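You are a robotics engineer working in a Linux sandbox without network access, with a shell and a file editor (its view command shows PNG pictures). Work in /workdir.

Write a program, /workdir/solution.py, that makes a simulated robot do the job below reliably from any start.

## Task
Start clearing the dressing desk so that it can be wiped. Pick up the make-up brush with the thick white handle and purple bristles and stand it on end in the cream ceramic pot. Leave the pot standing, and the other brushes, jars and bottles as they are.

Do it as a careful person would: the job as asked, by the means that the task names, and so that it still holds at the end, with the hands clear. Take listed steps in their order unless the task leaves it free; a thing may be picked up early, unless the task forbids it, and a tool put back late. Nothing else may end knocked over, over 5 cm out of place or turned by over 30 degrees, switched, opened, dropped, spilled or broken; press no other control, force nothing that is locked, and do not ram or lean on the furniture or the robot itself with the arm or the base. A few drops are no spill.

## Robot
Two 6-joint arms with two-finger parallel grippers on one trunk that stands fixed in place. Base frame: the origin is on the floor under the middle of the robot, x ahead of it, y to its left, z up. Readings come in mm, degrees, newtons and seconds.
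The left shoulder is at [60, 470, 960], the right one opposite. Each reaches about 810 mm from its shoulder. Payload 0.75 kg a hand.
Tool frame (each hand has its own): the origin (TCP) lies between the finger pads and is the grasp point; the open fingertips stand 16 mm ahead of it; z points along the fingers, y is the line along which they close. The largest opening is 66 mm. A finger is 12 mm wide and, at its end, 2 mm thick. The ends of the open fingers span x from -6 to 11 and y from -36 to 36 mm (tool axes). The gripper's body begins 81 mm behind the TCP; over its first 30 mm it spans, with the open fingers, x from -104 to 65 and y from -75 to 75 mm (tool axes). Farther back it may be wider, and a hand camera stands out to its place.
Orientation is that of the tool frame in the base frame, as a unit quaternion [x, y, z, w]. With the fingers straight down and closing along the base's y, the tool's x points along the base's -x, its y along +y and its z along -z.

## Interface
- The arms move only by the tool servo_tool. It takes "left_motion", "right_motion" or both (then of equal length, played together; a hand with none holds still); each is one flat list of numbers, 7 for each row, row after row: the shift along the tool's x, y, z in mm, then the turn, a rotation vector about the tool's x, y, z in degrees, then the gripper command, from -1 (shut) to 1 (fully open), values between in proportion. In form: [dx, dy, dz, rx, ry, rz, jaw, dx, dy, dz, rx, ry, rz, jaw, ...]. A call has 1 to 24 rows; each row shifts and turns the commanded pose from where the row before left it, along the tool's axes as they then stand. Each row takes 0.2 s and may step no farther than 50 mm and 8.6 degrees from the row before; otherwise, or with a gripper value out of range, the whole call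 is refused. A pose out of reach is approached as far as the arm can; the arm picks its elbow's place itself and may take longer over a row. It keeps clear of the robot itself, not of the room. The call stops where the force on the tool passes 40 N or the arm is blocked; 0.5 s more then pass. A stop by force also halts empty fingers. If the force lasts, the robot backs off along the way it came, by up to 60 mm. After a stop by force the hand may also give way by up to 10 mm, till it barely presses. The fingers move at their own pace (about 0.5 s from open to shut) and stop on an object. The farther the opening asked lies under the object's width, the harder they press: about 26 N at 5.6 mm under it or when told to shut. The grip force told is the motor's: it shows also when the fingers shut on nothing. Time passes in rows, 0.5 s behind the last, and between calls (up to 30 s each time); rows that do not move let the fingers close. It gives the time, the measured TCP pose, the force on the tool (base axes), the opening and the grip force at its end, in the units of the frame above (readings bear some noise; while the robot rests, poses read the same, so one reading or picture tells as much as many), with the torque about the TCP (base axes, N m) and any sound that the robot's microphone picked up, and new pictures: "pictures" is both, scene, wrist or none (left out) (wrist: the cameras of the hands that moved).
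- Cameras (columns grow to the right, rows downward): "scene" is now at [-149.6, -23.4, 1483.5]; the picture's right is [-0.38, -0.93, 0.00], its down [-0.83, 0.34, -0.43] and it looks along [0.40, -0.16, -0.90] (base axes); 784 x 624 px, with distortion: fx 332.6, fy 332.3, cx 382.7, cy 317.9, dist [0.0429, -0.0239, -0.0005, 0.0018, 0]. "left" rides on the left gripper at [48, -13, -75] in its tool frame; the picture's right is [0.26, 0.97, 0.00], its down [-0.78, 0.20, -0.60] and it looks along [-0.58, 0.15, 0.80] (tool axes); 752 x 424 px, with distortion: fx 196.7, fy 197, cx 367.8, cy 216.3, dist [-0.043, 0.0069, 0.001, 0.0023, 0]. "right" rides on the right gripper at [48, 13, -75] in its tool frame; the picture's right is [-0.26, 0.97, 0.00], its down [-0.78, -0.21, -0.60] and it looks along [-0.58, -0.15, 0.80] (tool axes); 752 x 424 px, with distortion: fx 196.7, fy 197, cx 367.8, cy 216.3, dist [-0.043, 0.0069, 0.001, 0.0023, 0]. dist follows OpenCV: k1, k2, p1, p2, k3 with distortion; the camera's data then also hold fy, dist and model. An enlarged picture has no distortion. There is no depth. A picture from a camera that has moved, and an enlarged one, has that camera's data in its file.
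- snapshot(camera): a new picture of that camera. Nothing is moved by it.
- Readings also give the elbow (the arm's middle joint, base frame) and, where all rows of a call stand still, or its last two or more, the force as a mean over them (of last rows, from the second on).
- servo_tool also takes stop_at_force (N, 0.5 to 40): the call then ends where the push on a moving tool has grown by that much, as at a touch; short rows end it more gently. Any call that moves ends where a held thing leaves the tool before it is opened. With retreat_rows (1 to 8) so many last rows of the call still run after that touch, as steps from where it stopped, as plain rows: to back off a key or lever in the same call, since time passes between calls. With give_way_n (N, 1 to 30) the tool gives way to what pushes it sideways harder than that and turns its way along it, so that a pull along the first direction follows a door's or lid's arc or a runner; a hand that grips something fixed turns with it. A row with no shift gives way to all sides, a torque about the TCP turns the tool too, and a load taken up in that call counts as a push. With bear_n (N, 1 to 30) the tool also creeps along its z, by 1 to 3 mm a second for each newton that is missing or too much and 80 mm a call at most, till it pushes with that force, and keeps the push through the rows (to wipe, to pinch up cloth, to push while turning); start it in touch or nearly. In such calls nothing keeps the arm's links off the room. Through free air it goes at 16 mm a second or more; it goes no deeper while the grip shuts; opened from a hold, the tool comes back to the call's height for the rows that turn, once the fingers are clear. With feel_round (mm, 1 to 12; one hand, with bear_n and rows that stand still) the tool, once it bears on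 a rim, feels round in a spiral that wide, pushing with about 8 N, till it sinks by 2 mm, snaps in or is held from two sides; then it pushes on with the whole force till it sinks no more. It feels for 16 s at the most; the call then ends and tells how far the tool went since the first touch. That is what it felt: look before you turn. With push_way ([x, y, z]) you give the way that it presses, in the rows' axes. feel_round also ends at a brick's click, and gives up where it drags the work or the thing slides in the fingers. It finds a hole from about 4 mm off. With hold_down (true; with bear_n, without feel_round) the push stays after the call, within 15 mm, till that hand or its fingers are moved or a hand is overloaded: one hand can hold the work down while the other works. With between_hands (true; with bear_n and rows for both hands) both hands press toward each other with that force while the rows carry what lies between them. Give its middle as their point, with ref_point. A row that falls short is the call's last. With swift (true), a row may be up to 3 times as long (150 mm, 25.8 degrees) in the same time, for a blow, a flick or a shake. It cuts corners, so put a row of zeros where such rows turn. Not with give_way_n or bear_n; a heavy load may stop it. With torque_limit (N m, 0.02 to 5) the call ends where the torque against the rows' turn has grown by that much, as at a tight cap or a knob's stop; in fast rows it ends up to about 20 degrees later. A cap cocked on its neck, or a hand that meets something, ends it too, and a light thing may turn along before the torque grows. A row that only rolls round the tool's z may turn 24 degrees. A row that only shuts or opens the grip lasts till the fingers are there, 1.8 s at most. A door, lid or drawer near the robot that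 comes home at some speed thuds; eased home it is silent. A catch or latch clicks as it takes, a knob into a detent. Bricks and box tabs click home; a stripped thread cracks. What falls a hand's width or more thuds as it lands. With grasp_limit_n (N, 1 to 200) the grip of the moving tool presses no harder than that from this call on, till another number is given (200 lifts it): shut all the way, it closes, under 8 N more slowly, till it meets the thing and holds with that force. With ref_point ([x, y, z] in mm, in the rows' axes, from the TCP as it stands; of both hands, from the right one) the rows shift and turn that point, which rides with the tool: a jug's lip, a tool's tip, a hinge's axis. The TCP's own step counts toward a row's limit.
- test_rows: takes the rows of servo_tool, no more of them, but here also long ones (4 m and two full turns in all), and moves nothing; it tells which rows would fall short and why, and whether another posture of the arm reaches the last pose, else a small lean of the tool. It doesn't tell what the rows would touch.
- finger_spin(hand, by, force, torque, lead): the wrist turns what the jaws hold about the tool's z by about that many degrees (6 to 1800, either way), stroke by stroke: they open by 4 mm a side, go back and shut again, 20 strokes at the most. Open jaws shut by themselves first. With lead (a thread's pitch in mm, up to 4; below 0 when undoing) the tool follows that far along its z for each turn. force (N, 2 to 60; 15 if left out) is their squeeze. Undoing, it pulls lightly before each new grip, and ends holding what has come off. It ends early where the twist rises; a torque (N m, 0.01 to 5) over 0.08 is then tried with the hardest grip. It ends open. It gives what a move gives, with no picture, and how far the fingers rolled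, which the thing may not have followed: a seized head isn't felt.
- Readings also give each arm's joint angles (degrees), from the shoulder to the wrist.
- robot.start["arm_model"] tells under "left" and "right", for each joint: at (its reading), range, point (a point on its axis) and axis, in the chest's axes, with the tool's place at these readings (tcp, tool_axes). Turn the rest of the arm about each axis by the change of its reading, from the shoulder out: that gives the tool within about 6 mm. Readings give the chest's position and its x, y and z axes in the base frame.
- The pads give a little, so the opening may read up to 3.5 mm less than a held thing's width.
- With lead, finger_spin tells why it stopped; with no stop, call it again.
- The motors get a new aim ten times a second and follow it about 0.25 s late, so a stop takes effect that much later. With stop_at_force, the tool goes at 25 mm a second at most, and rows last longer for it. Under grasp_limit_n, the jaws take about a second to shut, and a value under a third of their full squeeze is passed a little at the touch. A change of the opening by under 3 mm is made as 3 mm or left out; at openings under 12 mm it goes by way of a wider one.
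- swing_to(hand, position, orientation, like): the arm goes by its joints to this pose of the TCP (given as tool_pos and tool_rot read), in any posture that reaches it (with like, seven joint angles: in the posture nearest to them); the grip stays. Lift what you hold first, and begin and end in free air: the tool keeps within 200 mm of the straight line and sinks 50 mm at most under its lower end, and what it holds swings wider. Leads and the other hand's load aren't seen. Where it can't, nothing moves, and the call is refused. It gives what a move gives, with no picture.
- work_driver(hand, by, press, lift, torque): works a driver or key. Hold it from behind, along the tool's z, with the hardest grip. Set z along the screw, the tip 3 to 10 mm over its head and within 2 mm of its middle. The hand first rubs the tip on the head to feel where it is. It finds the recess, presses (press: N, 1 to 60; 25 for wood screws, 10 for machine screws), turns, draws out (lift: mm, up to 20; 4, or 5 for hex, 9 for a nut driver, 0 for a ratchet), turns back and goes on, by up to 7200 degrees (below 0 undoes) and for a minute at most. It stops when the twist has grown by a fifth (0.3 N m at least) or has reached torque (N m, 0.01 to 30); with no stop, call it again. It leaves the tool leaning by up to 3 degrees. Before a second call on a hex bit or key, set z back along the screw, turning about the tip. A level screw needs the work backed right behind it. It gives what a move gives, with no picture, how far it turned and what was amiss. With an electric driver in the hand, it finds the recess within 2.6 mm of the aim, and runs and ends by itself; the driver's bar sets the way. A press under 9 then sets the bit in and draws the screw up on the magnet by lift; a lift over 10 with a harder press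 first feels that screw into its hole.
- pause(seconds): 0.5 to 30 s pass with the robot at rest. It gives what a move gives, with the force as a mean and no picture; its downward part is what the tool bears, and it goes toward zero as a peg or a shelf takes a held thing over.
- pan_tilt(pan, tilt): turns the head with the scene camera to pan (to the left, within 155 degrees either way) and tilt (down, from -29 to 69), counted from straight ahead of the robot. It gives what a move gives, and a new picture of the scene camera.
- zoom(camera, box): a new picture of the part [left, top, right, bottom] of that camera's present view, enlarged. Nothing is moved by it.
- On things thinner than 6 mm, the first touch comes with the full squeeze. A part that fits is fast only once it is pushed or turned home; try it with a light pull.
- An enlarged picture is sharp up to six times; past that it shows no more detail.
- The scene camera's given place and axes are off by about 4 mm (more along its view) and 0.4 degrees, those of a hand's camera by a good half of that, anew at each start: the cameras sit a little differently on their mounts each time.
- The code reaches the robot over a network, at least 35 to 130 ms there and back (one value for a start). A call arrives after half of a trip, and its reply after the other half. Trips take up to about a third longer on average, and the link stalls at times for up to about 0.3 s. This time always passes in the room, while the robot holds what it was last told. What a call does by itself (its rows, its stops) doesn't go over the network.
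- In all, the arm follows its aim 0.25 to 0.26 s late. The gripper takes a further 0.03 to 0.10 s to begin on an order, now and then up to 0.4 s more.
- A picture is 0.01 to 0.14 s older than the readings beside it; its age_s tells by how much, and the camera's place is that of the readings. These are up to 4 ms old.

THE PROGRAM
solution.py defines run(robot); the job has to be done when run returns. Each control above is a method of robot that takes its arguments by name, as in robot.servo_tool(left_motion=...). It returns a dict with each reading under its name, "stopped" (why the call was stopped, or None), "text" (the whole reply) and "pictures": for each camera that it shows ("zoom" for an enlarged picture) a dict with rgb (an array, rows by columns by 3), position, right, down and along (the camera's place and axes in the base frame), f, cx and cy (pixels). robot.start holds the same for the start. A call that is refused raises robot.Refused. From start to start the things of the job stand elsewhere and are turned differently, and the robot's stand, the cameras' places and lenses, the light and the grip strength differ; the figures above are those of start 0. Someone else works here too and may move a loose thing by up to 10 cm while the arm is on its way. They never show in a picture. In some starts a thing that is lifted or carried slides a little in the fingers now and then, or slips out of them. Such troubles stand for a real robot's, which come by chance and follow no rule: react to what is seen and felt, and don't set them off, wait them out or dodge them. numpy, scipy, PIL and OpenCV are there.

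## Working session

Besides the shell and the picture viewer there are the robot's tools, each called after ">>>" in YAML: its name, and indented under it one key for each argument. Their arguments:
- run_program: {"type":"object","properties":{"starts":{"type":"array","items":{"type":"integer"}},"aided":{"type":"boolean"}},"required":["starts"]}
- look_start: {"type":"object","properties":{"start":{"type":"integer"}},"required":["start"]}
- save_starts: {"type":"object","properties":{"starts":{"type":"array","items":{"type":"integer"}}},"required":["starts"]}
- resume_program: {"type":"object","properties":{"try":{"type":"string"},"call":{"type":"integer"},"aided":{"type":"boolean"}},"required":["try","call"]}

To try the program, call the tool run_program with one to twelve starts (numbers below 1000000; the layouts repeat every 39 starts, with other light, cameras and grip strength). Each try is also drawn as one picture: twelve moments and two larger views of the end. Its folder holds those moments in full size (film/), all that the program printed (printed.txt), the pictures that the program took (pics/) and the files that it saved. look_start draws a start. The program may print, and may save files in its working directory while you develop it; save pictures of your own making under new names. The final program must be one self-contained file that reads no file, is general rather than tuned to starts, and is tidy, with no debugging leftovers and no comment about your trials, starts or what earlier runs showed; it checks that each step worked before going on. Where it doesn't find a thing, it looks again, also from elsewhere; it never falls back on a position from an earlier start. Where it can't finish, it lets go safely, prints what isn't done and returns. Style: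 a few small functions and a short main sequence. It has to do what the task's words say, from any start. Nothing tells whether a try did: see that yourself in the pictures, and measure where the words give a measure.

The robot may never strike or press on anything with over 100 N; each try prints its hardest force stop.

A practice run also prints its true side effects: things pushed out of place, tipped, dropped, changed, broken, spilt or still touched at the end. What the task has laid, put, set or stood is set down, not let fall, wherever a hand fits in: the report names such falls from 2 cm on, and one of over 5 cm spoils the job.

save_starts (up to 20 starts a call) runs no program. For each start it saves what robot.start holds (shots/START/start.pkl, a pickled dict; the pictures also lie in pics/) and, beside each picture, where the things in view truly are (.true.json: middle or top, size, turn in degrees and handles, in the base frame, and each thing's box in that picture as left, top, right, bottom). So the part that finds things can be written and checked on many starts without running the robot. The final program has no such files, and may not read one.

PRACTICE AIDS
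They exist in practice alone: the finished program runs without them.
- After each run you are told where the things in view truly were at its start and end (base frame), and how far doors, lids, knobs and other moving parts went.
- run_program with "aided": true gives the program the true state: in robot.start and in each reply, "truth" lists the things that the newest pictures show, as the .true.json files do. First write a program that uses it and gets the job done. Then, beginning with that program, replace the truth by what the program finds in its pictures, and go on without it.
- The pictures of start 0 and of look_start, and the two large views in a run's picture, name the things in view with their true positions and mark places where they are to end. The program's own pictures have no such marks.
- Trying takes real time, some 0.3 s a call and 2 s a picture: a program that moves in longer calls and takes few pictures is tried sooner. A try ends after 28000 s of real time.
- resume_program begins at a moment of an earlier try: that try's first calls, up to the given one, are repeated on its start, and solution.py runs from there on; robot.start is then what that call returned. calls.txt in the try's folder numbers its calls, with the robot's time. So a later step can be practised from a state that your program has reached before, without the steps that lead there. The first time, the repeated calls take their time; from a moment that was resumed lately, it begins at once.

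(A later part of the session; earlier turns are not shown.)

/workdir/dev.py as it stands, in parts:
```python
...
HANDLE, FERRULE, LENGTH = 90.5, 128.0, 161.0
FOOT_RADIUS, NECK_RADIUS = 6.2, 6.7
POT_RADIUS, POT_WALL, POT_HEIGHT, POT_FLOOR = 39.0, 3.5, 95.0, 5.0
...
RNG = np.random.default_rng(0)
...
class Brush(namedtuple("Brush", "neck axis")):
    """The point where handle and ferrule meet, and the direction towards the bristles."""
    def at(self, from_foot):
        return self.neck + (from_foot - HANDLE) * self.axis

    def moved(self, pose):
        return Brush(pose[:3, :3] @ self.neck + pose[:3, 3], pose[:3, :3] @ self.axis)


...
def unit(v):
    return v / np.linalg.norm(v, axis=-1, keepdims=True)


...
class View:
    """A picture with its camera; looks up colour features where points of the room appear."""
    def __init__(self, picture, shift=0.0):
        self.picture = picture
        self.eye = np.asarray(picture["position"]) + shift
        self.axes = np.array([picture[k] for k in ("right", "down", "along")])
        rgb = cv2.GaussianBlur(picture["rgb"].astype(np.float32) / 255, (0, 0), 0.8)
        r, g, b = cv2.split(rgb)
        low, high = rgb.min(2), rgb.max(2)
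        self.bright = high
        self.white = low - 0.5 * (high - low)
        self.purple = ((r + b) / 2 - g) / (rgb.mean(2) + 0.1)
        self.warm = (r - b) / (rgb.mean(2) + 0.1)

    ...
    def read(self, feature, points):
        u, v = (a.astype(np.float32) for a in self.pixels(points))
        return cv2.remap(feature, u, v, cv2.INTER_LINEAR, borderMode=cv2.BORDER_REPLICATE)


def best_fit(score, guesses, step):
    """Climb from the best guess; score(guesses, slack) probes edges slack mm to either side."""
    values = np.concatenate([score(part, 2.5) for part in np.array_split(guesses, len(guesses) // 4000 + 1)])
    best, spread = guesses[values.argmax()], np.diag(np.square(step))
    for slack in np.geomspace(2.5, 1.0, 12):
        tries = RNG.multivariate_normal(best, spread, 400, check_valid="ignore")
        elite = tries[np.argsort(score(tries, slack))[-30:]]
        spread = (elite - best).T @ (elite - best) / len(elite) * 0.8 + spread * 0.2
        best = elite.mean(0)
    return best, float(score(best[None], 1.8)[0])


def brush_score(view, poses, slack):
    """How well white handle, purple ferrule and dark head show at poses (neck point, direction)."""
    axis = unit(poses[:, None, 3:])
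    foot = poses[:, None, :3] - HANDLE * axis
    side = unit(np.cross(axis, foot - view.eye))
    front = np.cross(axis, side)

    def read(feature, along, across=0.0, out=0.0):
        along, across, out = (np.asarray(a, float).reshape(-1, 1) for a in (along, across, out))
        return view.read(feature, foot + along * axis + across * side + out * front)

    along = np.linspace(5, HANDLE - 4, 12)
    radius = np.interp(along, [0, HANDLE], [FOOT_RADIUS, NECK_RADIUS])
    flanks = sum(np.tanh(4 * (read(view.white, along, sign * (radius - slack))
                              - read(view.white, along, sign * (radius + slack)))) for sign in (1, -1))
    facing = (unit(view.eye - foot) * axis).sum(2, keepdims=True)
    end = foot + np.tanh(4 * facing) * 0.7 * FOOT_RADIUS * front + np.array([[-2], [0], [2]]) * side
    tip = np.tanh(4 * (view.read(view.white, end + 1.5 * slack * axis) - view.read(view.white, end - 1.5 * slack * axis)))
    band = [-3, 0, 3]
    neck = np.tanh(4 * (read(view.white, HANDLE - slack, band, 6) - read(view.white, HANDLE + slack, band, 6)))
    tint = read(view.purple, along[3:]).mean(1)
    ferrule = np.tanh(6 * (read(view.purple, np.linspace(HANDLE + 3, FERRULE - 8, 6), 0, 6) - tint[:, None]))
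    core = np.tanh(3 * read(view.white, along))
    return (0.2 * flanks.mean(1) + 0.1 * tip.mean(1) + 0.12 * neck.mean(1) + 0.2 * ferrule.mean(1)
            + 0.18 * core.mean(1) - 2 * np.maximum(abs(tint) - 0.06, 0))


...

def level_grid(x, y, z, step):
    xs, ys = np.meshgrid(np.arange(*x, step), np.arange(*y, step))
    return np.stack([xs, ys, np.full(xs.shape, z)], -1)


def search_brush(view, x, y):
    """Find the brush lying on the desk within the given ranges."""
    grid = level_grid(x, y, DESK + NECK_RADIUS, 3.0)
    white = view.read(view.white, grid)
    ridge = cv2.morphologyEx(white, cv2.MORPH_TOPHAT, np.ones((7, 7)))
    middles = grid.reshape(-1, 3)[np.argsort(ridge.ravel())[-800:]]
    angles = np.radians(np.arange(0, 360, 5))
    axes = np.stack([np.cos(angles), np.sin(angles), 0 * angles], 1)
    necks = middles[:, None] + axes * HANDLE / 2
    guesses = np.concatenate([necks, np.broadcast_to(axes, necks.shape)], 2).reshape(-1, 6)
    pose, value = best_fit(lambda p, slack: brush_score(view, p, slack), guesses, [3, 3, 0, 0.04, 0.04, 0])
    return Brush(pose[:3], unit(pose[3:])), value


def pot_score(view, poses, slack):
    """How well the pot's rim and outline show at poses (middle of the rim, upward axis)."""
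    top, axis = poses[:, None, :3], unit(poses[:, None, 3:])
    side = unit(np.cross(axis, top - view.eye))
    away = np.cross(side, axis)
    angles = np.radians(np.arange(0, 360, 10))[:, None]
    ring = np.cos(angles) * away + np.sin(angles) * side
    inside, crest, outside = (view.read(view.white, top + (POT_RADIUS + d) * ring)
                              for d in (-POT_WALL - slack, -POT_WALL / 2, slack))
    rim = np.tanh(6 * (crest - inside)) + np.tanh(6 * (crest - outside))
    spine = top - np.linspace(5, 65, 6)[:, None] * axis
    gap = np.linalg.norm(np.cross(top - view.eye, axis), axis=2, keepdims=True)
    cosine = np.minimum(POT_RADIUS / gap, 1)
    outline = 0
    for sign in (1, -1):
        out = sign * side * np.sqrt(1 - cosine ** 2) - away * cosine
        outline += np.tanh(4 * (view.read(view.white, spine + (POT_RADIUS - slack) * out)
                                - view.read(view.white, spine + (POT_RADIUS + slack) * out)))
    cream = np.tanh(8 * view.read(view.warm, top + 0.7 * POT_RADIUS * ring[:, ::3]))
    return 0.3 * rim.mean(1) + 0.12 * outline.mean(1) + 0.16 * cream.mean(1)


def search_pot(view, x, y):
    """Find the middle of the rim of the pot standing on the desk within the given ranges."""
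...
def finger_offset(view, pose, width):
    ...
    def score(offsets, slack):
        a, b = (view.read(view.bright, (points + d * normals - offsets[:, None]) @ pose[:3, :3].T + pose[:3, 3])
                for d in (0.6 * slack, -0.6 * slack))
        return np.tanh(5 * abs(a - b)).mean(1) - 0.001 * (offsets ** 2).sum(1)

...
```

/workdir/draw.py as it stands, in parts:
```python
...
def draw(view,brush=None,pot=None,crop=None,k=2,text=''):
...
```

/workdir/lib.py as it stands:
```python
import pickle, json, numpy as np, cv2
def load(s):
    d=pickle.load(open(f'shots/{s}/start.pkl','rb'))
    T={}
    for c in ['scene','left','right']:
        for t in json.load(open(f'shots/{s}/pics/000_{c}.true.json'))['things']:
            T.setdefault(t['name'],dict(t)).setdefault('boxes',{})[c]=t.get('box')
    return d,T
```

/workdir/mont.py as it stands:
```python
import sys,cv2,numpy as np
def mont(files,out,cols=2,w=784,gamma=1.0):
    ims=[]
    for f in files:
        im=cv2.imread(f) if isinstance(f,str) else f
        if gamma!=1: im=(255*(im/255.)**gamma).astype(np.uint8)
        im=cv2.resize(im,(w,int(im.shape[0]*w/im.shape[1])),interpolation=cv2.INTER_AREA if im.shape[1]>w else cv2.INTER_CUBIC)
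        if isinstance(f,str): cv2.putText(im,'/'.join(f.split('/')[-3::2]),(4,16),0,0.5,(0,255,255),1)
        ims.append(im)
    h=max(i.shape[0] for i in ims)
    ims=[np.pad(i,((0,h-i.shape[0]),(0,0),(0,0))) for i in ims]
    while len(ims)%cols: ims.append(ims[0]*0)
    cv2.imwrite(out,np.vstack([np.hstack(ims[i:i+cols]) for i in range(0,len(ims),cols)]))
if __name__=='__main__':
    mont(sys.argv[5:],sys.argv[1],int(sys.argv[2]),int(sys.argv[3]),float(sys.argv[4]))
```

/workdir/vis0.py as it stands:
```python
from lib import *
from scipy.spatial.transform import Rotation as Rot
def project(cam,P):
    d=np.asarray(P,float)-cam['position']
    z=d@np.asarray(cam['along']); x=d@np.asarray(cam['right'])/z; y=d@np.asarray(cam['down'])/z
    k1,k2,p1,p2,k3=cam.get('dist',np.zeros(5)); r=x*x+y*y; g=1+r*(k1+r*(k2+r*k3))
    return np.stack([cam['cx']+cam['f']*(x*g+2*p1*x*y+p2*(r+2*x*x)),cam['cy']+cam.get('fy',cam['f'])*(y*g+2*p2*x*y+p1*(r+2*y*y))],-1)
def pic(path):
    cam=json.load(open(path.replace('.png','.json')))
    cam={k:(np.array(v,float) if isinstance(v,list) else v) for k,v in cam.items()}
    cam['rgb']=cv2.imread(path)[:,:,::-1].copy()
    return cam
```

```bash
cd /workdir && cat > dd.py <<'E'
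import pickle,glob,sys,numpy as np,cv2
import dev as D
from draw import draw
from mont import mont
np.set_printoptions(suppress=True,precision=1,linewidth=200)
def dump(r): return pickle.load(open(f'runs/{r}/dump.pkl','rb'))
def view(e): return D.View(e[2],e[4][:3,:3]@e[3])
E
python3 - <<'E'
from dd import *
ims=[]
for r in ('007_start0','007_start3','007_start9','007_start12'):
    for e in [e for e in dump(r) if e[0]=='right'][:4]:
        im=draw(view(e),e[8],text=f'{r} {e[1]}'); ims.append(im[0:600,420:1020])
mont(ims,'pics/a.png',4,480)
E
```

```text
(no output)
```

View /workdir/pics/a.png

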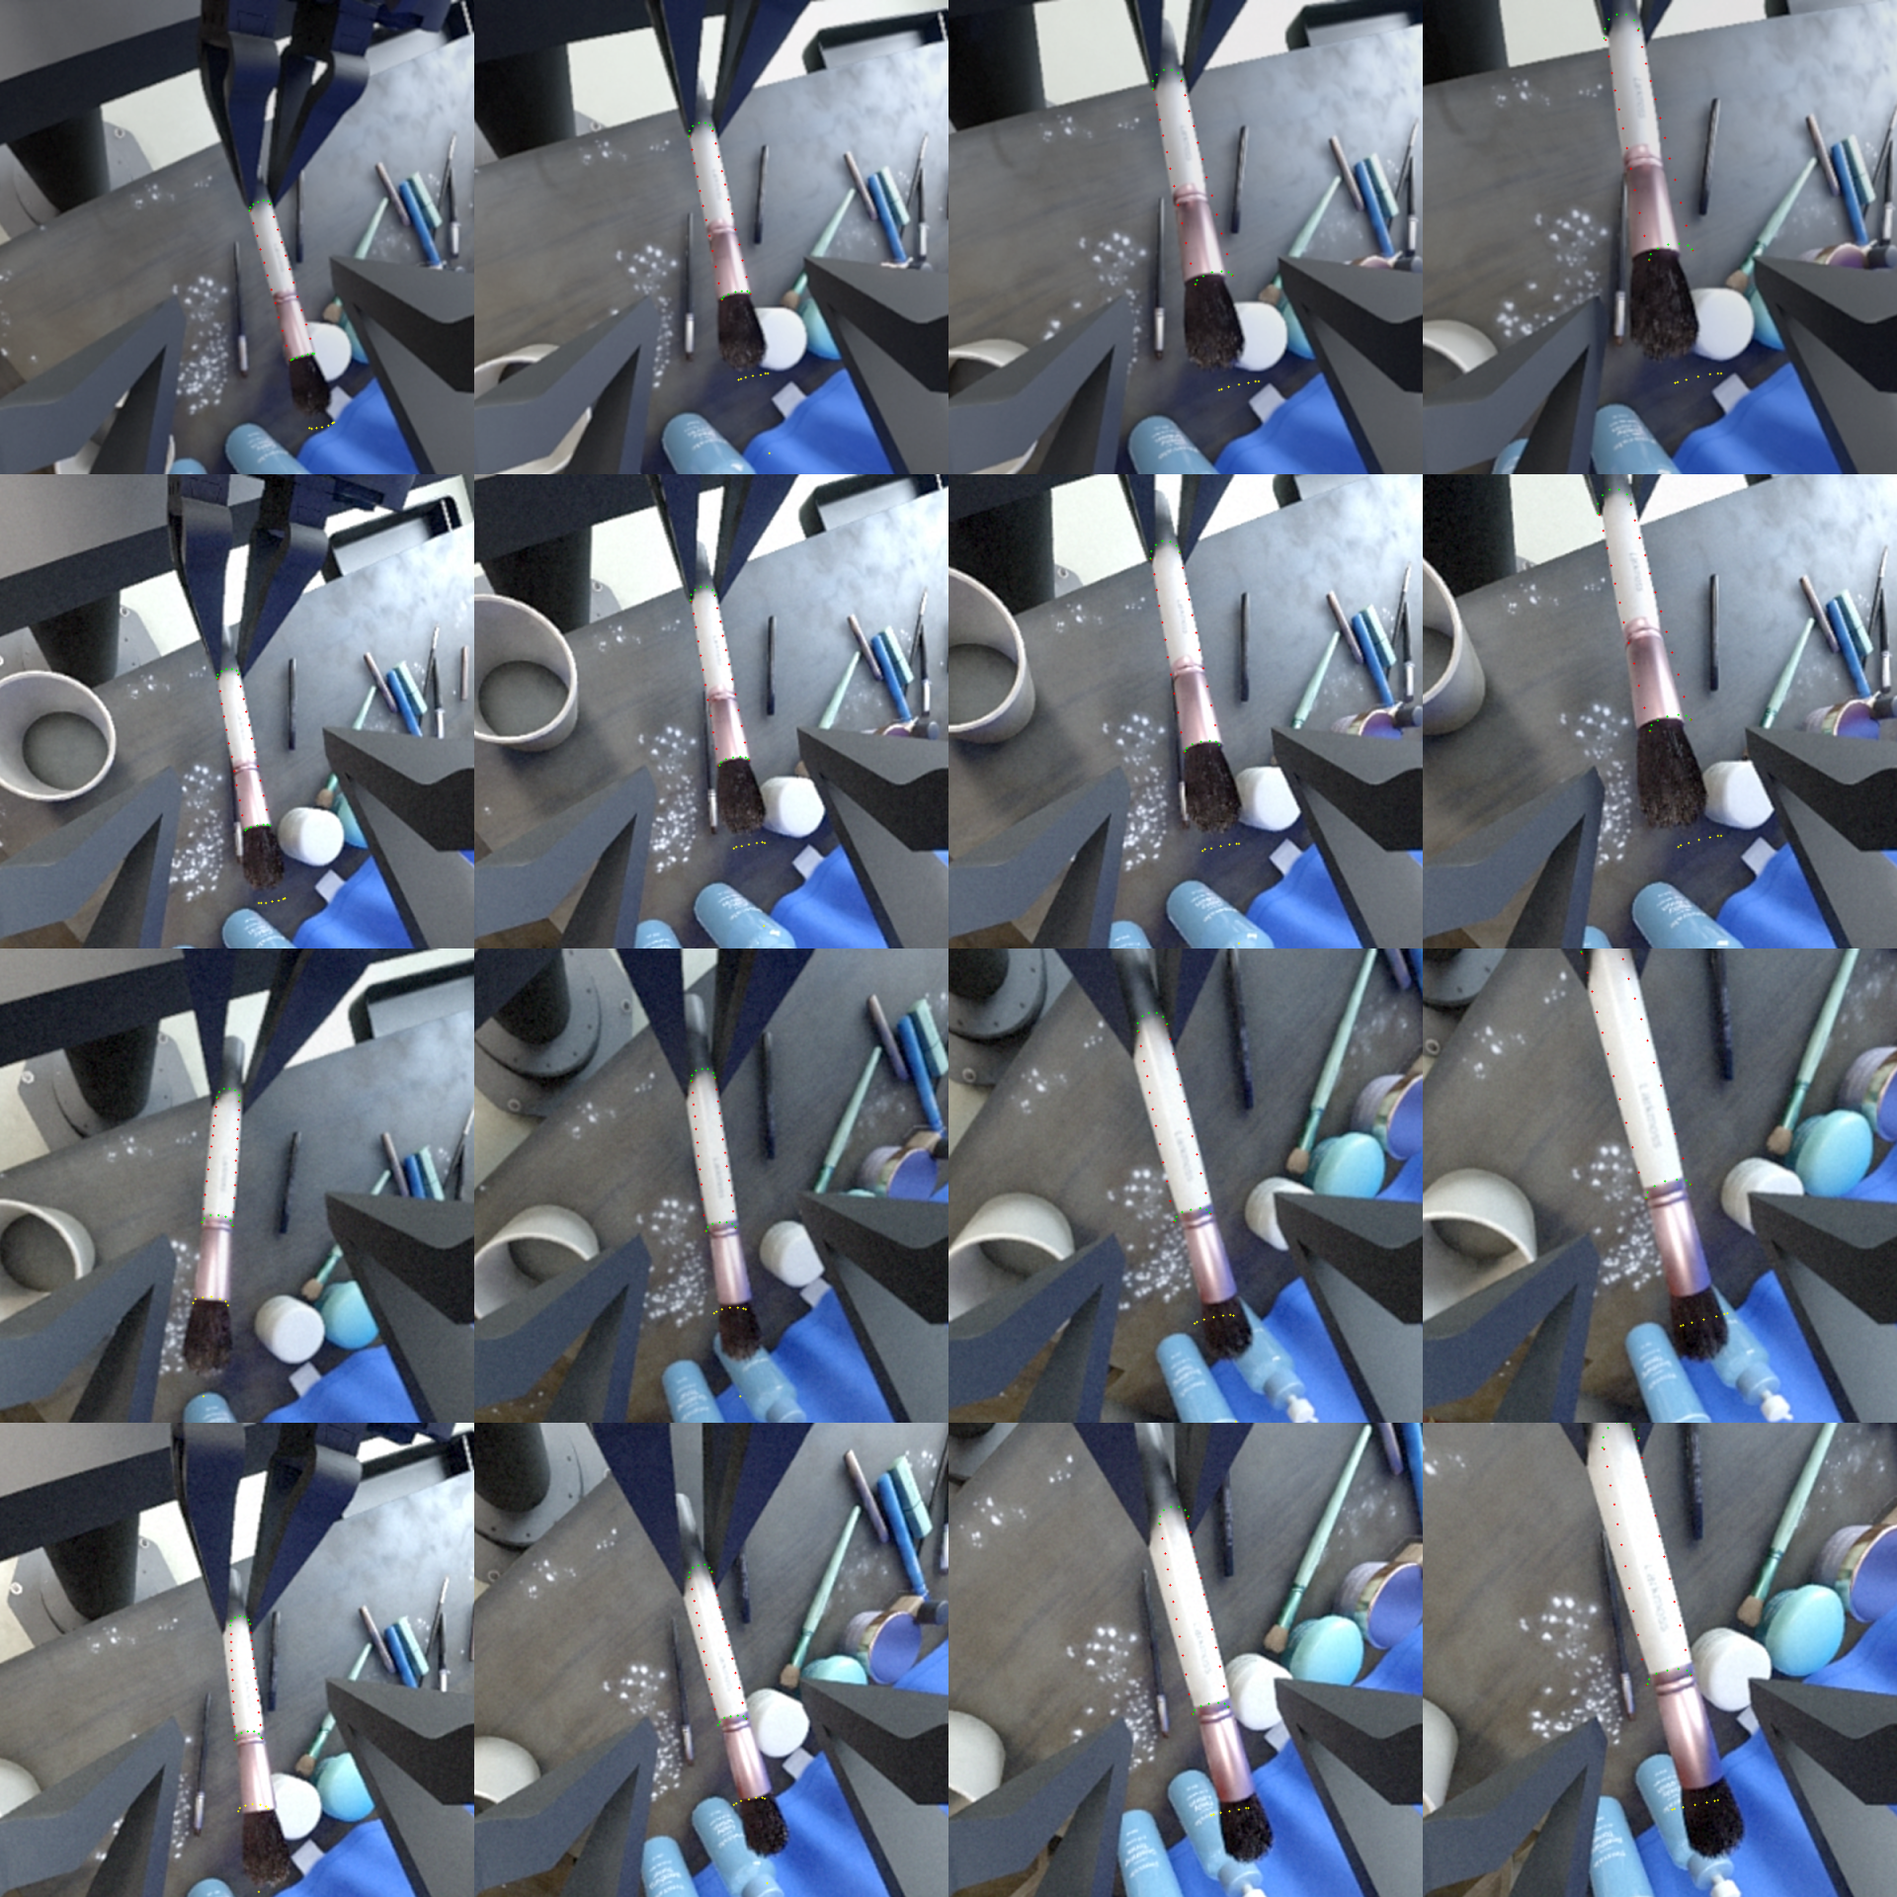

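```bash
cd /workdir && python3 - <<'E'
d=open('dev.py').read()
def sub(a,b,new):
    global d
    i=d.index(a); j=d.index(b,i); d=d[:i]+new+d[j:]
d=d.replace("        self.bright = high\n","        self.bright = high\n        self.colour = np.log(rgb + 0.15)\n        self.light = self.colour.mean(2)\n")
d=d.replace("borderMode=cv2.BORDER_REPLICATE)","borderValue=(np.nan,) * 3)")
d=d.replace('''def best_fit(''','''def agreement(evidence):
    """Mean of the evidence, each piece squashed to at most 1; what lies outside the picture counts a little."""
    return np.nan_to_num(np.tanh(evidence), nan=0.5).mean(1)


def best_fit(''')
sub("def brush_score","def level_grid",'''def brush_score(view, poses, slack, hidden=0):
    """How well white handle, pink ferrule and dark head show at poses (neck point, direction)."""
    axis = unit(poses[:, None, 3:])
    foot = poses[:, None, :3] - HANDLE * axis
    side = unit(np.cross(axis, foot - view.eye))
    front = np.cross(axis, side)

    def read(feature, along, across=0.0, out=0.0):
        along, across, out = (np.asarray(a, float).reshape(-1, 1) for a in (along, across, out))
        return view.read(feature, foot + along * axis + across * side + out * front)

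    def drop(feature, along, out):
        return read(feature, along - slack, [-3, 0, 3], out) - read(feature, along + slack, [-3, 0, 3], out)

    shaft = np.linspace(hidden + 5, FERRULE - 12, 14)
    radius = np.interp(shaft, [0, HANDLE], [FOOT_RADIUS, NECK_RADIUS])
    edges = np.concatenate([read(view.colour, shaft, sign * (radius - slack))
                            - read(view.colour, shaft, sign * (radius + slack)) for sign in (1, -1)], 1)
    handle = np.linspace(max(hidden, 20), HANDLE - 5, 6)
    ferrule = np.linspace(HANDLE + 4, FERRULE - 5, 6)
    head = np.linspace(FERRULE + 5, LENGTH - 10, 6)
    tint = read(view.purple, handle, 0, 6)
    facing = np.tanh(4 * (unit(view.eye - foot) * axis).sum(2, keepdims=True))
    end = foot + 0.7 * FOOT_RADIUS * facing * front + np.array([[-2], [0], [2]]) * side
    tip = view.read(view.light, end + 1.5 * slack * axis) - view.read(view.light, end - 1.5 * slack * axis)
    return (0.3 * agreement(2 * np.linalg.norm(edges, axis=2))
            + 0.08 * agreement(3 * tip if not hidden else tip * 0 + 1)
            + 0.07 * agreement(3 * drop(view.light, HANDLE, 6))
            + 0.07 * agreement(-10 * drop(view.purple, HANDLE, 6))
            + 0.12 * agreement(2 * drop(view.light, FERRULE, 6))
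            + 0.16 * agreement(8 * (read(view.purple, ferrule, 0, 6) - tint))
            + 0.2 * agreement(1.5 * (read(view.light, handle, 0, 6) - read(view.light, head, 0, 6)))
            - 0.4 * agreement(10 * np.maximum(np.nan_to_num(abs(tint)) - 0.05, 0)))


def track_brush(view, expected, reach, turn, hidden=0):
    """Fit the brush near an expected pose, within about reach mm and turn degrees."""
    start = np.r_[expected.neck, expected.axis]
    spread = np.repeat([reach, np.radians(turn)], 3)

    def score(poses, slack):
        return brush_score(view, poses, slack, hidden) - 0.01 * (((poses - start) / spread) ** 2).sum(1)

    guesses = start + RNG.normal(size=(int(20 * reach ** 2 + 1000), 6)) * spread * 0.7
    pose, _ = best_fit(score, guesses, np.minimum(spread, np.repeat([4, 0.06], 3)))
    return Brush(pose[:3], unit(pose[3:])), float(brush_score(view, pose[None], 1.8, hidden)[0])


''')
open('dev.py','w').write(d)
E
cat > t4.py <<'E'
from dd import *
import time
ims=[]
for r in sorted(glob.glob('runs/007*')):
    r=r[5:]
    try: E=dump(r)
    except: continue
    print(r); b=None
    for k,e in enumerate([e for e in E if e[0]=='right'][:4]):
        v=view(e); t=time.time()
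        if b is None: first=D.Brush(*e[5]); b,val=D.track_brush(v,first,20,6,45)
        else: b,val=D.track_brush(v,D.Brush(b.neck,first.axis),7,6,45)
        print('  ',b.neck,'el',np.degrees(np.arcsin(b.axis[2])).round(1),'az',np.degrees(np.arctan2(b.axis[1],b.axis[0])).round(1),round(val,2),b.neck-first.neck,round(time.time()-t,2))
        im=draw(v,b,text=f'{r} {e[1]}'); ims.append(im[0:600,500:920])
mont(ims,'pics/a.png',8,240)
E
python3 t4.py
```

```text
007_start0
   [364.6  12.6 909.2] el 22.0 az -22.5 0.84 [  2.3  14.  -12.7] 0.11
   [364.   11.8 908.4] el 23.6 az -23.0 0.82 [  1.7  13.3 -13.5] 0.06
   [365.3  13.6 907.1] el 26.8 az -24.1 0.82 [  3.   15.  -14.8] 0.06
   [363.1  12.  910.7] el 23.5 az -23.0 0.8 [  0.8  13.4 -11.2] 0.06
007_start12
   [353.1 -63.4 924.9] el 15.4 az -28.2 0.84 [ -4.5 -12.3   6.3] 0.11
   [351.1 -66.6 925.7] el 16.9 az -28.9 0.88 [ -6.4 -15.4   7.1] 0.06
   [350.9 -66.4 928.3] el 17.7 az -25.4 0.88 [ -6.7 -15.2   9.7] 0.06
   [351.1 -66.3 928.8] el 16.6 az -25.4 0.87 [ -6.4 -15.2  10.2] 0.06
007_start26
   [394.8 -48.3 920.5] el 21.1 az -23.3 0.83 [10.8  5.5 -4.4] 0.1
   [394.  -47.2 922.1] el 20.9 az -23.3 0.84 [10.   6.5 -2.8] 0.06
   [393.3 -46.6 918.4] el 22.1 az -23.4 0.84 [ 9.3  7.2 -6.5] 0.06
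   [391.7 -45.7 917.3] el 21.5 az -23.6 0.85 [ 7.6  8.1 -7.6] 0.06
007_start3
   [339.7 -53.2 901.5] el 20.4 az -26.9 0.87 [ -8.2  -2.9 -16.6] 0.1
   [339.3 -53.1 900.9] el 24.2 az -28.0 0.85 [ -8.7  -2.8 -17.2] 0.06
   [339.  -50.5 899.8] el 24.5 az -27.6 0.86 [ -9.   -0.3 -18.3] 0.06
   [338.3 -49.9 900.2] el 25.0 az -27.6 0.81 [ -9.6   0.3 -17.9] 0.06
007_start5
   [383.2 -62.2 906.9] el 22.6 az -26.3 0.85 [ -1.6  -9.2 -17. ] 0.11
   [380.8 -61.6 905.1] el 26.0 az -26.7 0.84 [ -3.9  -8.6 -18.8] 0.06
   [380.2 -60.6 904.9] el 24.6 az -25.9 0.81 [ -4.6  -7.6 -19. ] 0.06
   [380.6 -60.1 905.9] el 27.0 az -26.9 0.8 [ -4.2  -7.1 -18.1] 0.06
007_start7
   [360.5 -40.1 929.7] el 17.8 az -24.4 0.85 [13.2 15.1  8. ] 0.11
   [358.2 -41.3 929.5] el 18.1 az -25.4 0.88 [10.8 13.9  7.8] 0.06
   [359.7 -40.7 928.1] el 18.3 az -25.1 0.88 [12.3 14.5  6.4] 0.06
   [360.6 -41.1 927.1] el 19.5 az -25.9 0.88 [13.2 14.   5.4] 0.06
007_start9
   [323.  -71.5 928. ] el 19.2 az -38.6 0.85 [-22.  -18.1   2.8] 0.11
   [320.4 -71.7 926.3] el 16.6 az -37.3 0.88 [-24.7 -18.3   1.1] 0.06
   [319.2 -71.8 926.9] el 14.6 az -36.3 0.87 [-25.8 -18.4   1.7] 0.06
   [320.2 -72.  927. ] el 14.6 az -36.4 0.88 [-24.9 -18.6   1.8] 0.06
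```

View /workdir/pics/a.png

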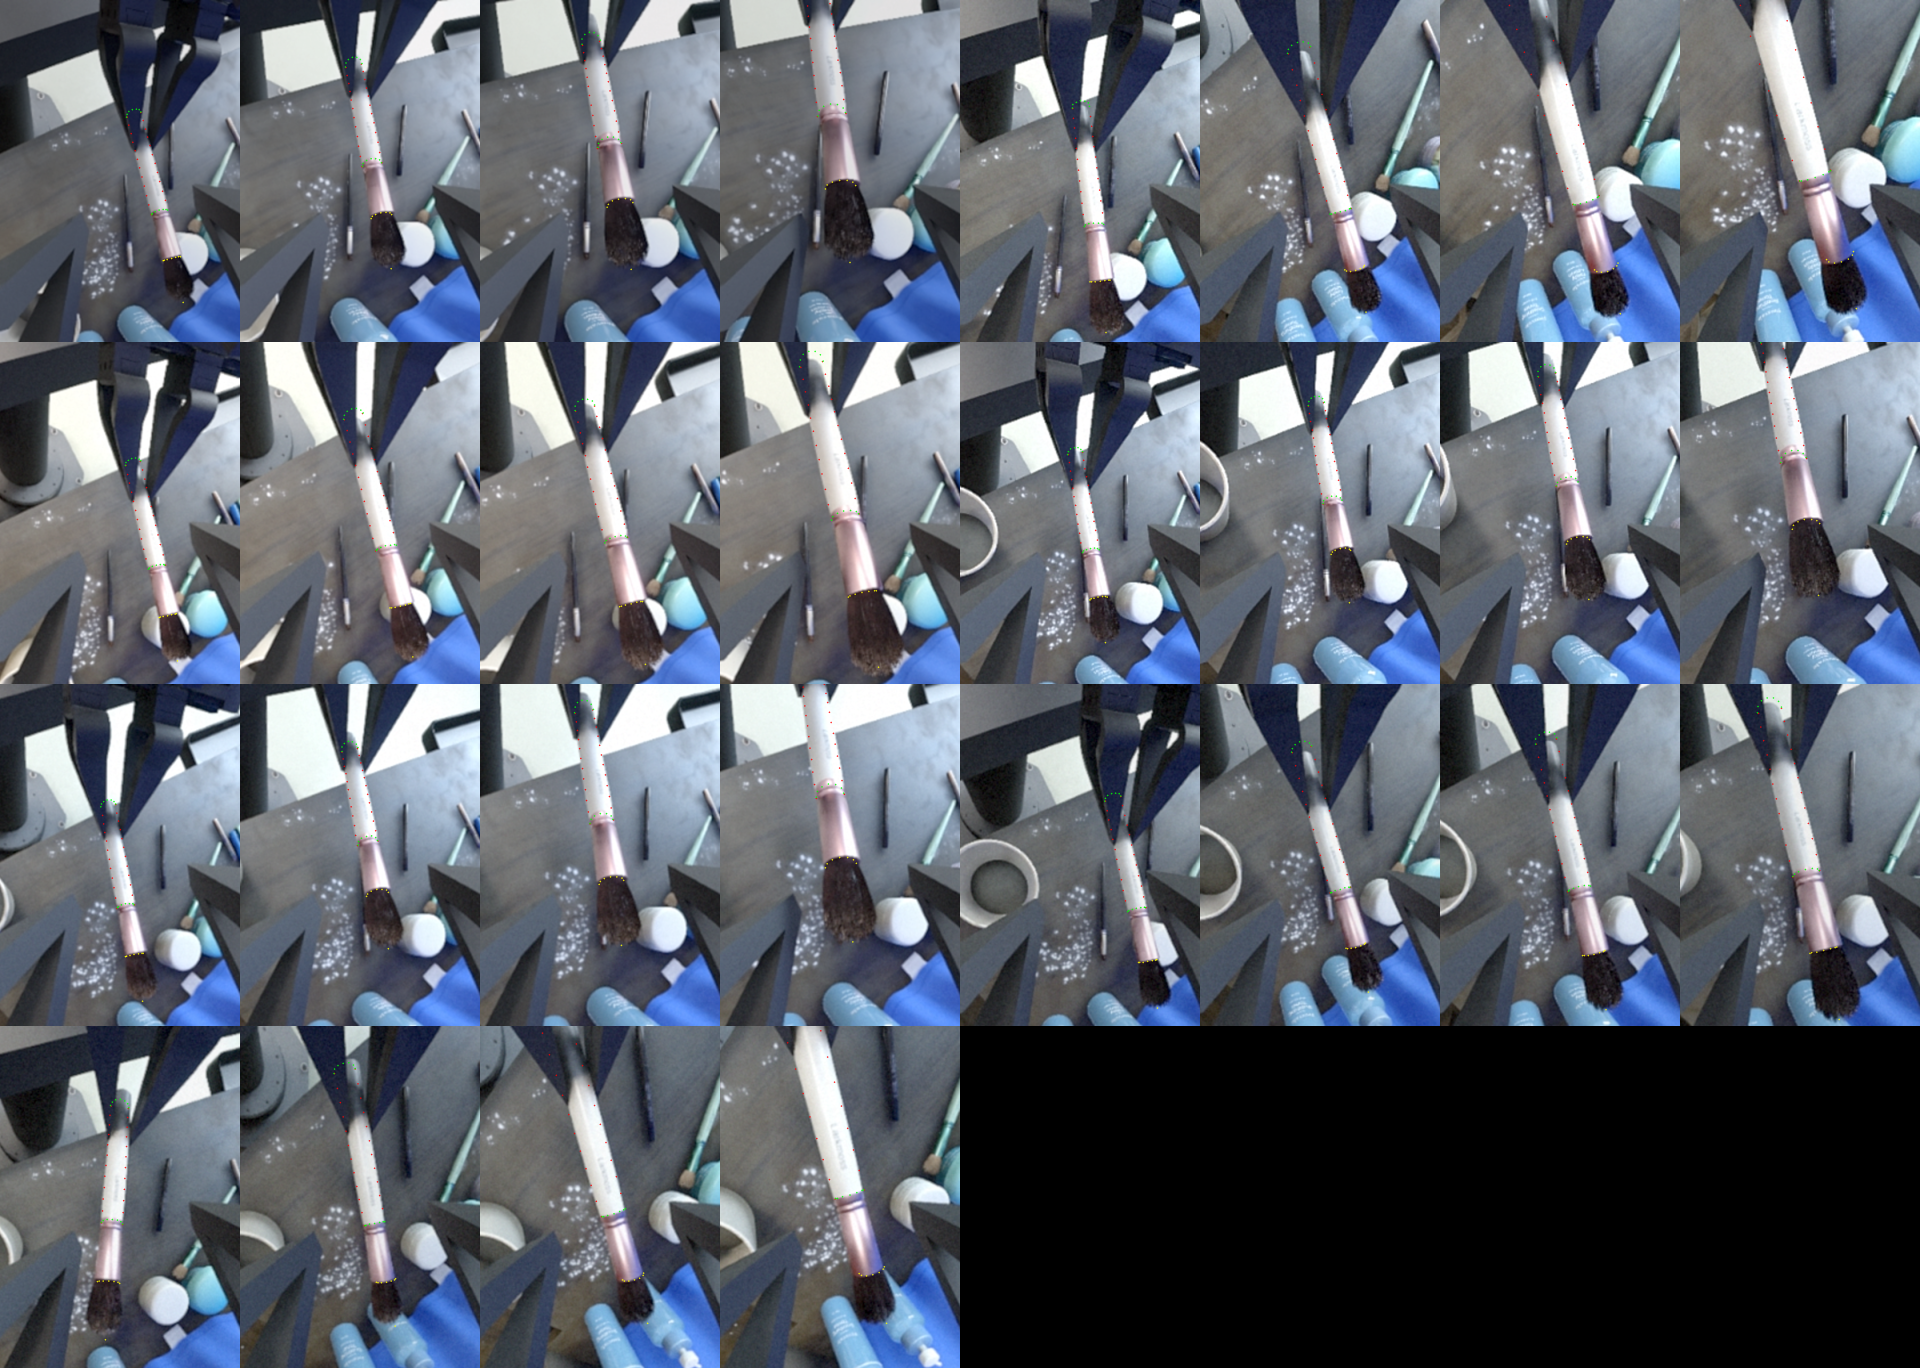

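```bash
cd /workdir && python3 - <<'E'
d=open('dev.py').read()
def sub(a,b,new):
    global d
    i=d.index(a); j=d.index(b,i); d=d[:i]+new+d[j:]
d=d.replace('''def agreement(evidence):
    """Mean of the evidence, each piece squashed to at most 1; what lies outside the picture counts a little."""
    return np.nan_to_num(np.tanh(evidence), nan=0.5).mean(1)''','''def agreement(evidence, unseen=0.5):
    """Mean of the evidence, each piece squashed to at most 1; a piece outside the picture counts as unseen."""
    return np.nan_to_num(np.tanh(evidence), nan=unseen).mean(1)''')
d=d.replace("white = view.read(view.white, grid)","white = np.nan_to_num(view.read(view.white, grid))")
d=d.replace("rim = np.tanh(6 * (crest - inside)) + np.tanh(6 * (crest - outside))","rim = agreement(6 * (crest - inside), 0) + agreement(6 * (crest - outside), 0)")
d=d.replace('''        outline += np.tanh(4 * (view.read(view.white, spine + (POT_RADIUS - slack) * out)
                                - view.read(view.white, spine + (POT_RADIUS + slack) * out)))
    cream = np.tanh(8 * view.read(view.warm, top + 0.7 * POT_RADIUS * ring[:, ::3]))
    return 0.3 * rim.mean(1) + 0.12 * outline.mean(1) + 0.16 * cream.mean(1)''','''        outline += agreement(4 * (view.read(view.white, spine + (POT_RADIUS - slack) * out)
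                                  - view.read(view.white, spine + (POT_RADIUS + slack) * out)), 0)
    cream = agreement(8 * view.read(view.warm, top + 0.7 * POT_RADIUS * ring[::3]), 0)
    return 0.3 * rim + 0.12 * outline + 0.16 * cream''')
d=d.replace("return np.tanh(5 * abs(a - b)).mean(1) -","return agreement(5 * abs(a - b)) -")
open('dev.py','w').write(d)
E
cat > t5.py <<'E'
from dd import *
from vis0 import pic
import time
for r in sorted(glob.glob('runs/00[67]*')):
    out=r[5:]
    for f in sorted(glob.glob(r+'/pics/*zoom.png')):
        v=D.View(pic(f)); t=time.time(); b,val=D.search_brush(v,D.DESK_X,D.DESK_Y); t=time.time()-t; p,pv=D.search_pot(v,D.DESK_X,D.DESK_Y)
        out+=f' | {b.at(80.5)[:2].round()} {np.degrees(np.arctan2(b.axis[1],b.axis[0])):.0f} {val:.2f} {t:.1f}s pot {p[:2].round()} {pv:.2f}'
    print(out)
for r in sorted(glob.glob('runs/007*')):
    r=r[5:]
    try: E=dump(r)
    except: continue
    print(r); b=None
    for k,e in enumerate([e for e in E if e[0]=='left']):
        v=view(e); b,val=D.track_brush(v,b or D.Brush(*e[5]),e[6],e[7])
        print('  L',b.at(28),'el',np.degrees(np.arcsin(b.axis[2])).round(1),'az',np.degrees(np.arctan2(b.axis[1],b.axis[0])).round(1),round(val,2),'old',D.Brush(*e[8]).at(28))
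    for k,e in enumerate([e for e in E if e[0]=='right'][4:]):
        v=view(e); b,val=D.track_brush(v,D.Brush(*e[5]),10,15); l=b.moved(np.linalg.inv(e[4]))
        print('  R',l.at(108),l.at(0),np.degrees(np.arctan2(-l.axis[2],-l.axis[0])).round(1),round(val,2))
E
python3 t5.py
```

```text
Traceback (most recent call last):
  File "/workdir/t5.py", line 7, in <module>
    v=D.View(pic(f)); t=time.time(); b,val=D.search_brush(v,D.DESK_X,D.DESK_Y); t=time.time()-t; p,pv=D.search_pot(v,D.DESK_X,D.DESK_Y)
                                                                                                      ~~~~~~~~~~~~^^^^^^^^^^^^^^^^^^^^^
  File "/workdir/dev.py", line 222, in search_pot
    pose, value = best_fit(lambda p, slack: pot_score(view, p, slack), guesses, [3, 3, 0, 0, 0, 0])
                  ~~~~~~~~^^^^^^^^^^^^^^^^^^^^^^^^^^^^^^^^^^^^^^^^^^^^^^^^^^^^^^^^^^^^^^^^^^^^^^^^^
  File "/workdir/dev.py", line 118, in best_fit
    values = np.concatenate([score(part, 2.5) for part in np.array_split(guesses, len(guesses) // 4000 + 1)])
                             ~~~~~^^^^^^^^^^^
  File "/workdir/dev.py", line 222, in <lambda>
    pose, value = best_fit(lambda p, slack: pot_score(view, p, slack), guesses, [3, 3, 0, 0, 0, 0])
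                                            ~~~~~~~~~^^^^^^^^^^^^^^^^
  File "/workdir/dev.py", line 213, in pot_score
    cream = agreement(8 * view.read(view.warm, top + 0.7 * POT_RADIUS * ring[::3]), 0)
                                               ~~~~^~~~~~~~~~~~~~~~~~~~~~~~~~~~~~
ValueError: operands could not be broadcast together with shapes (3350,1,3) (1117,36,3) 
```

```bash
cd /workdir && sed -i 's/ring\[::3\]/ring[:, ::3]/' dev.py && python3 t5.py
```

```text
006_start0 | [489.  20.] -20 0.90 0.5s pot [ 423. -129.] 0.61
006_start1 | [435. -84.] -19 0.94 0.5s pot [ 328. -198.] 0.71 | [425. 214.] 5 0.79 0.4s pot [ 260. -278.] 0.23
006_start2 | [436.  18.] -20 0.91 0.4s pot [260. -99.] 0.80 | [ 317. -121.] -13 0.68 0.4s pot [260. -99.] 0.78
006_start4 | [531.  23.] -20 0.88 0.4s pot [ 337. -124.] 0.67 | [520. 324.] 5 0.73 0.5s pot [ 336. -124.] 0.64
007_start0 | [489.  21.] -19 0.90 0.5s pot [ 421. -128.] 0.61 | [438.  42.] 164 0.68 0.4s pot [ 421. -128.] 0.60
007_start12 | [487. -70.] -20 0.92 0.5s pot [ 329. -235.] 0.56 | [449. 264.] 16 0.53 0.5s pot [ 324. -232.] 0.50
007_start16
007_start26 | [541. -74.] -20 0.91 0.4s pot [ 477. -197.] 0.69 | [437. 239.] -72 0.58 0.4s pot [ 477. -197.] 0.66
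007_start3 | [473. -30.] -20 0.91 0.5s pot [ 264. -132.] 0.80 | [449. -62.] -29 0.67 0.4s pot [ 264. -132.] 0.79
007_start5 | [525. -36.] -20 0.89 0.4s pot [ 309. -168.] 0.73 | [517. -79.] -29 0.69 0.4s pot [ 309. -168.] 0.73
007_start7 | [473. -33.] -19 0.91 0.4s pot [ 288. -128.] 0.78 | [492. 234.] 59 0.63 0.4s pot [ 289. -128.] 0.74
007_start9 | [472. -73.] -18 0.93 0.4s pot [ 298. -183.] 0.78 | [432. -84.] -29 0.63 0.4s pot [ 298. -183.] 0.79
007_start0
  L [434.8  35.2 758.6] el 2.8 az -21.0 0.91 old [434.7  35.  757.5]
  L [431.1  33.  757.8] el 2.7 az -21.3 0.9 old [431.5  32.8 757.9]
  L [429.8  31.8 756.7] el 3.2 az -20.9 0.76 old [430.1  31.9 758. ]
007_start12
  L [427.4 -59.4 754.3] el -0.2 az -18.8 0.9 old [427.3 -59.6 752.6]
  L [429.8 -56.  754.3] el -0.5 az -18.3 0.91 old [429.9 -56.  752.8]
  L [432.7 -55.5 753.3] el -1.3 az -18.0 0.73 old [431.9 -55.3 753.6]
  R [ 1.4 -3.2 12.6] [93.1  1.6 69.4] 31.8 0.84
  R [ 0.3 -0.8 14.6] [104.2  -0.8  43.9] 15.8 0.84
  R [-2.4 -1.8 17.4] [96.2 -0.8 61.6] 24.2 0.85
007_start26
  L [477.2 -67.  759.8] el 2.5 az -20.6 0.91 old [477.4 -67.3 758.4]
  L [476.8 -65.9 759.2] el 1.7 az -20.3 0.89 old [476.8 -65.8 758.1]
  L [477.4 -63.8 757.8] el 0.6 az -20.6 0.75 old [476.8 -64.3 757.4]
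  R [ 5.7 -0.4  7. ] [ 59.7  -1.8 100.5] 60.0 0.75
  R [ 3.9  0.2 13.1] [78.4 -1.8 91.3] 46.4 0.84
  R [ 3.7  0.7 13.9] [78.5 -1.3 91.8] 46.2 0.84
007_start3
  L [430.9 -10.6 758.2] el 2.2 az -16.8 0.89 old [431.5 -10.7 758.4]
  L [431.8 -10.1 757.1] el 1.8 az -16.7 0.89 old [432.3 -10.2 757.7]
  L [432.1  -9.3 757.9] el 0.9 az -16.9 0.75 old [432.8  -9.9 757.7]
007_start5
  L [479.3 -13.4 755.2] el 1.9 az -16.6 0.9 old [479.5 -13.4 754.9]
  L [480.  -10.5 755.2] el 1.4 az -16.0 0.86 old [480.1 -10.8 754.6]
  L [479.9  -9.7 754. ] el 2.5 az -15.4 0.71 old [480.1  -9.4 753.7]
007_start7
  L [424.1 -24.2 759.2] el 3.4 az -20.8 0.9 old [424.9 -24.2 759.5]
  L [423.  -22.  758.2] el 2.9 az -20.8 0.89 old [423.6 -22.  759.2]
  L [422.4 -21.1 757.2] el 3.7 az -20.0 0.74 old [423.1 -21.  759. ]
  R [-3.5 -0.6 19.6] [85.1 -2.  81.5] 34.9 0.85
  R [-0.9  0.7 14.8] [81.  -3.1 85.1] 40.6 0.86
  R [-0.9  0.7 15.6] [81.5 -2.7 85.4] 40.2 0.85
007_start9
  L [433.5 -47.5 749.1] el -0.7 az -12.0 0.86 old [433.5 -47.4 743.1]
  L [441.3 -43.4 751.2] el -0.7 az -12.3 0.89 old [441.7 -44.  744.5]
  L [443.8 -43.3 752.1] el -0.7 az -12.8 0.73 old [443.4 -44.2 747.4]
```

```bash
cd /workdir && python3 - <<'E'
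from dd import *
from vis0 import pic
ims=[]
for r in ('007_start12','007_start26','007_start7'):
    for e in [e for e in dump(r) if e[0]=='right'][4:]:
        v=view(e); b,val=D.track_brush(v,D.Brush(*e[5]),10,15); l=b.moved(np.linalg.inv(e[4]))
        im=draw(v,b,k=3); im=im[0:800,800:1400].copy(); cv2.putText(im,f'{r} {np.degrees(np.arctan2(-l.axis[2],-l.axis[0])):.0f}',(5,30),0,1,(0,255,255),2); ims.append(im)
for r in ('006_start1','006_start4','007_start7'):
    v=D.View(pic(sorted(glob.glob(f'runs/{r}/pics/*zoom.png'))[1])); b,val=D.search_brush(v,D.DESK_X,D.DESK_Y)
    ims.append(draw(v,b,k=3,crop=500))
mont(ims,'pics/a.png',6,320)
E
```

```text
(no output)
```

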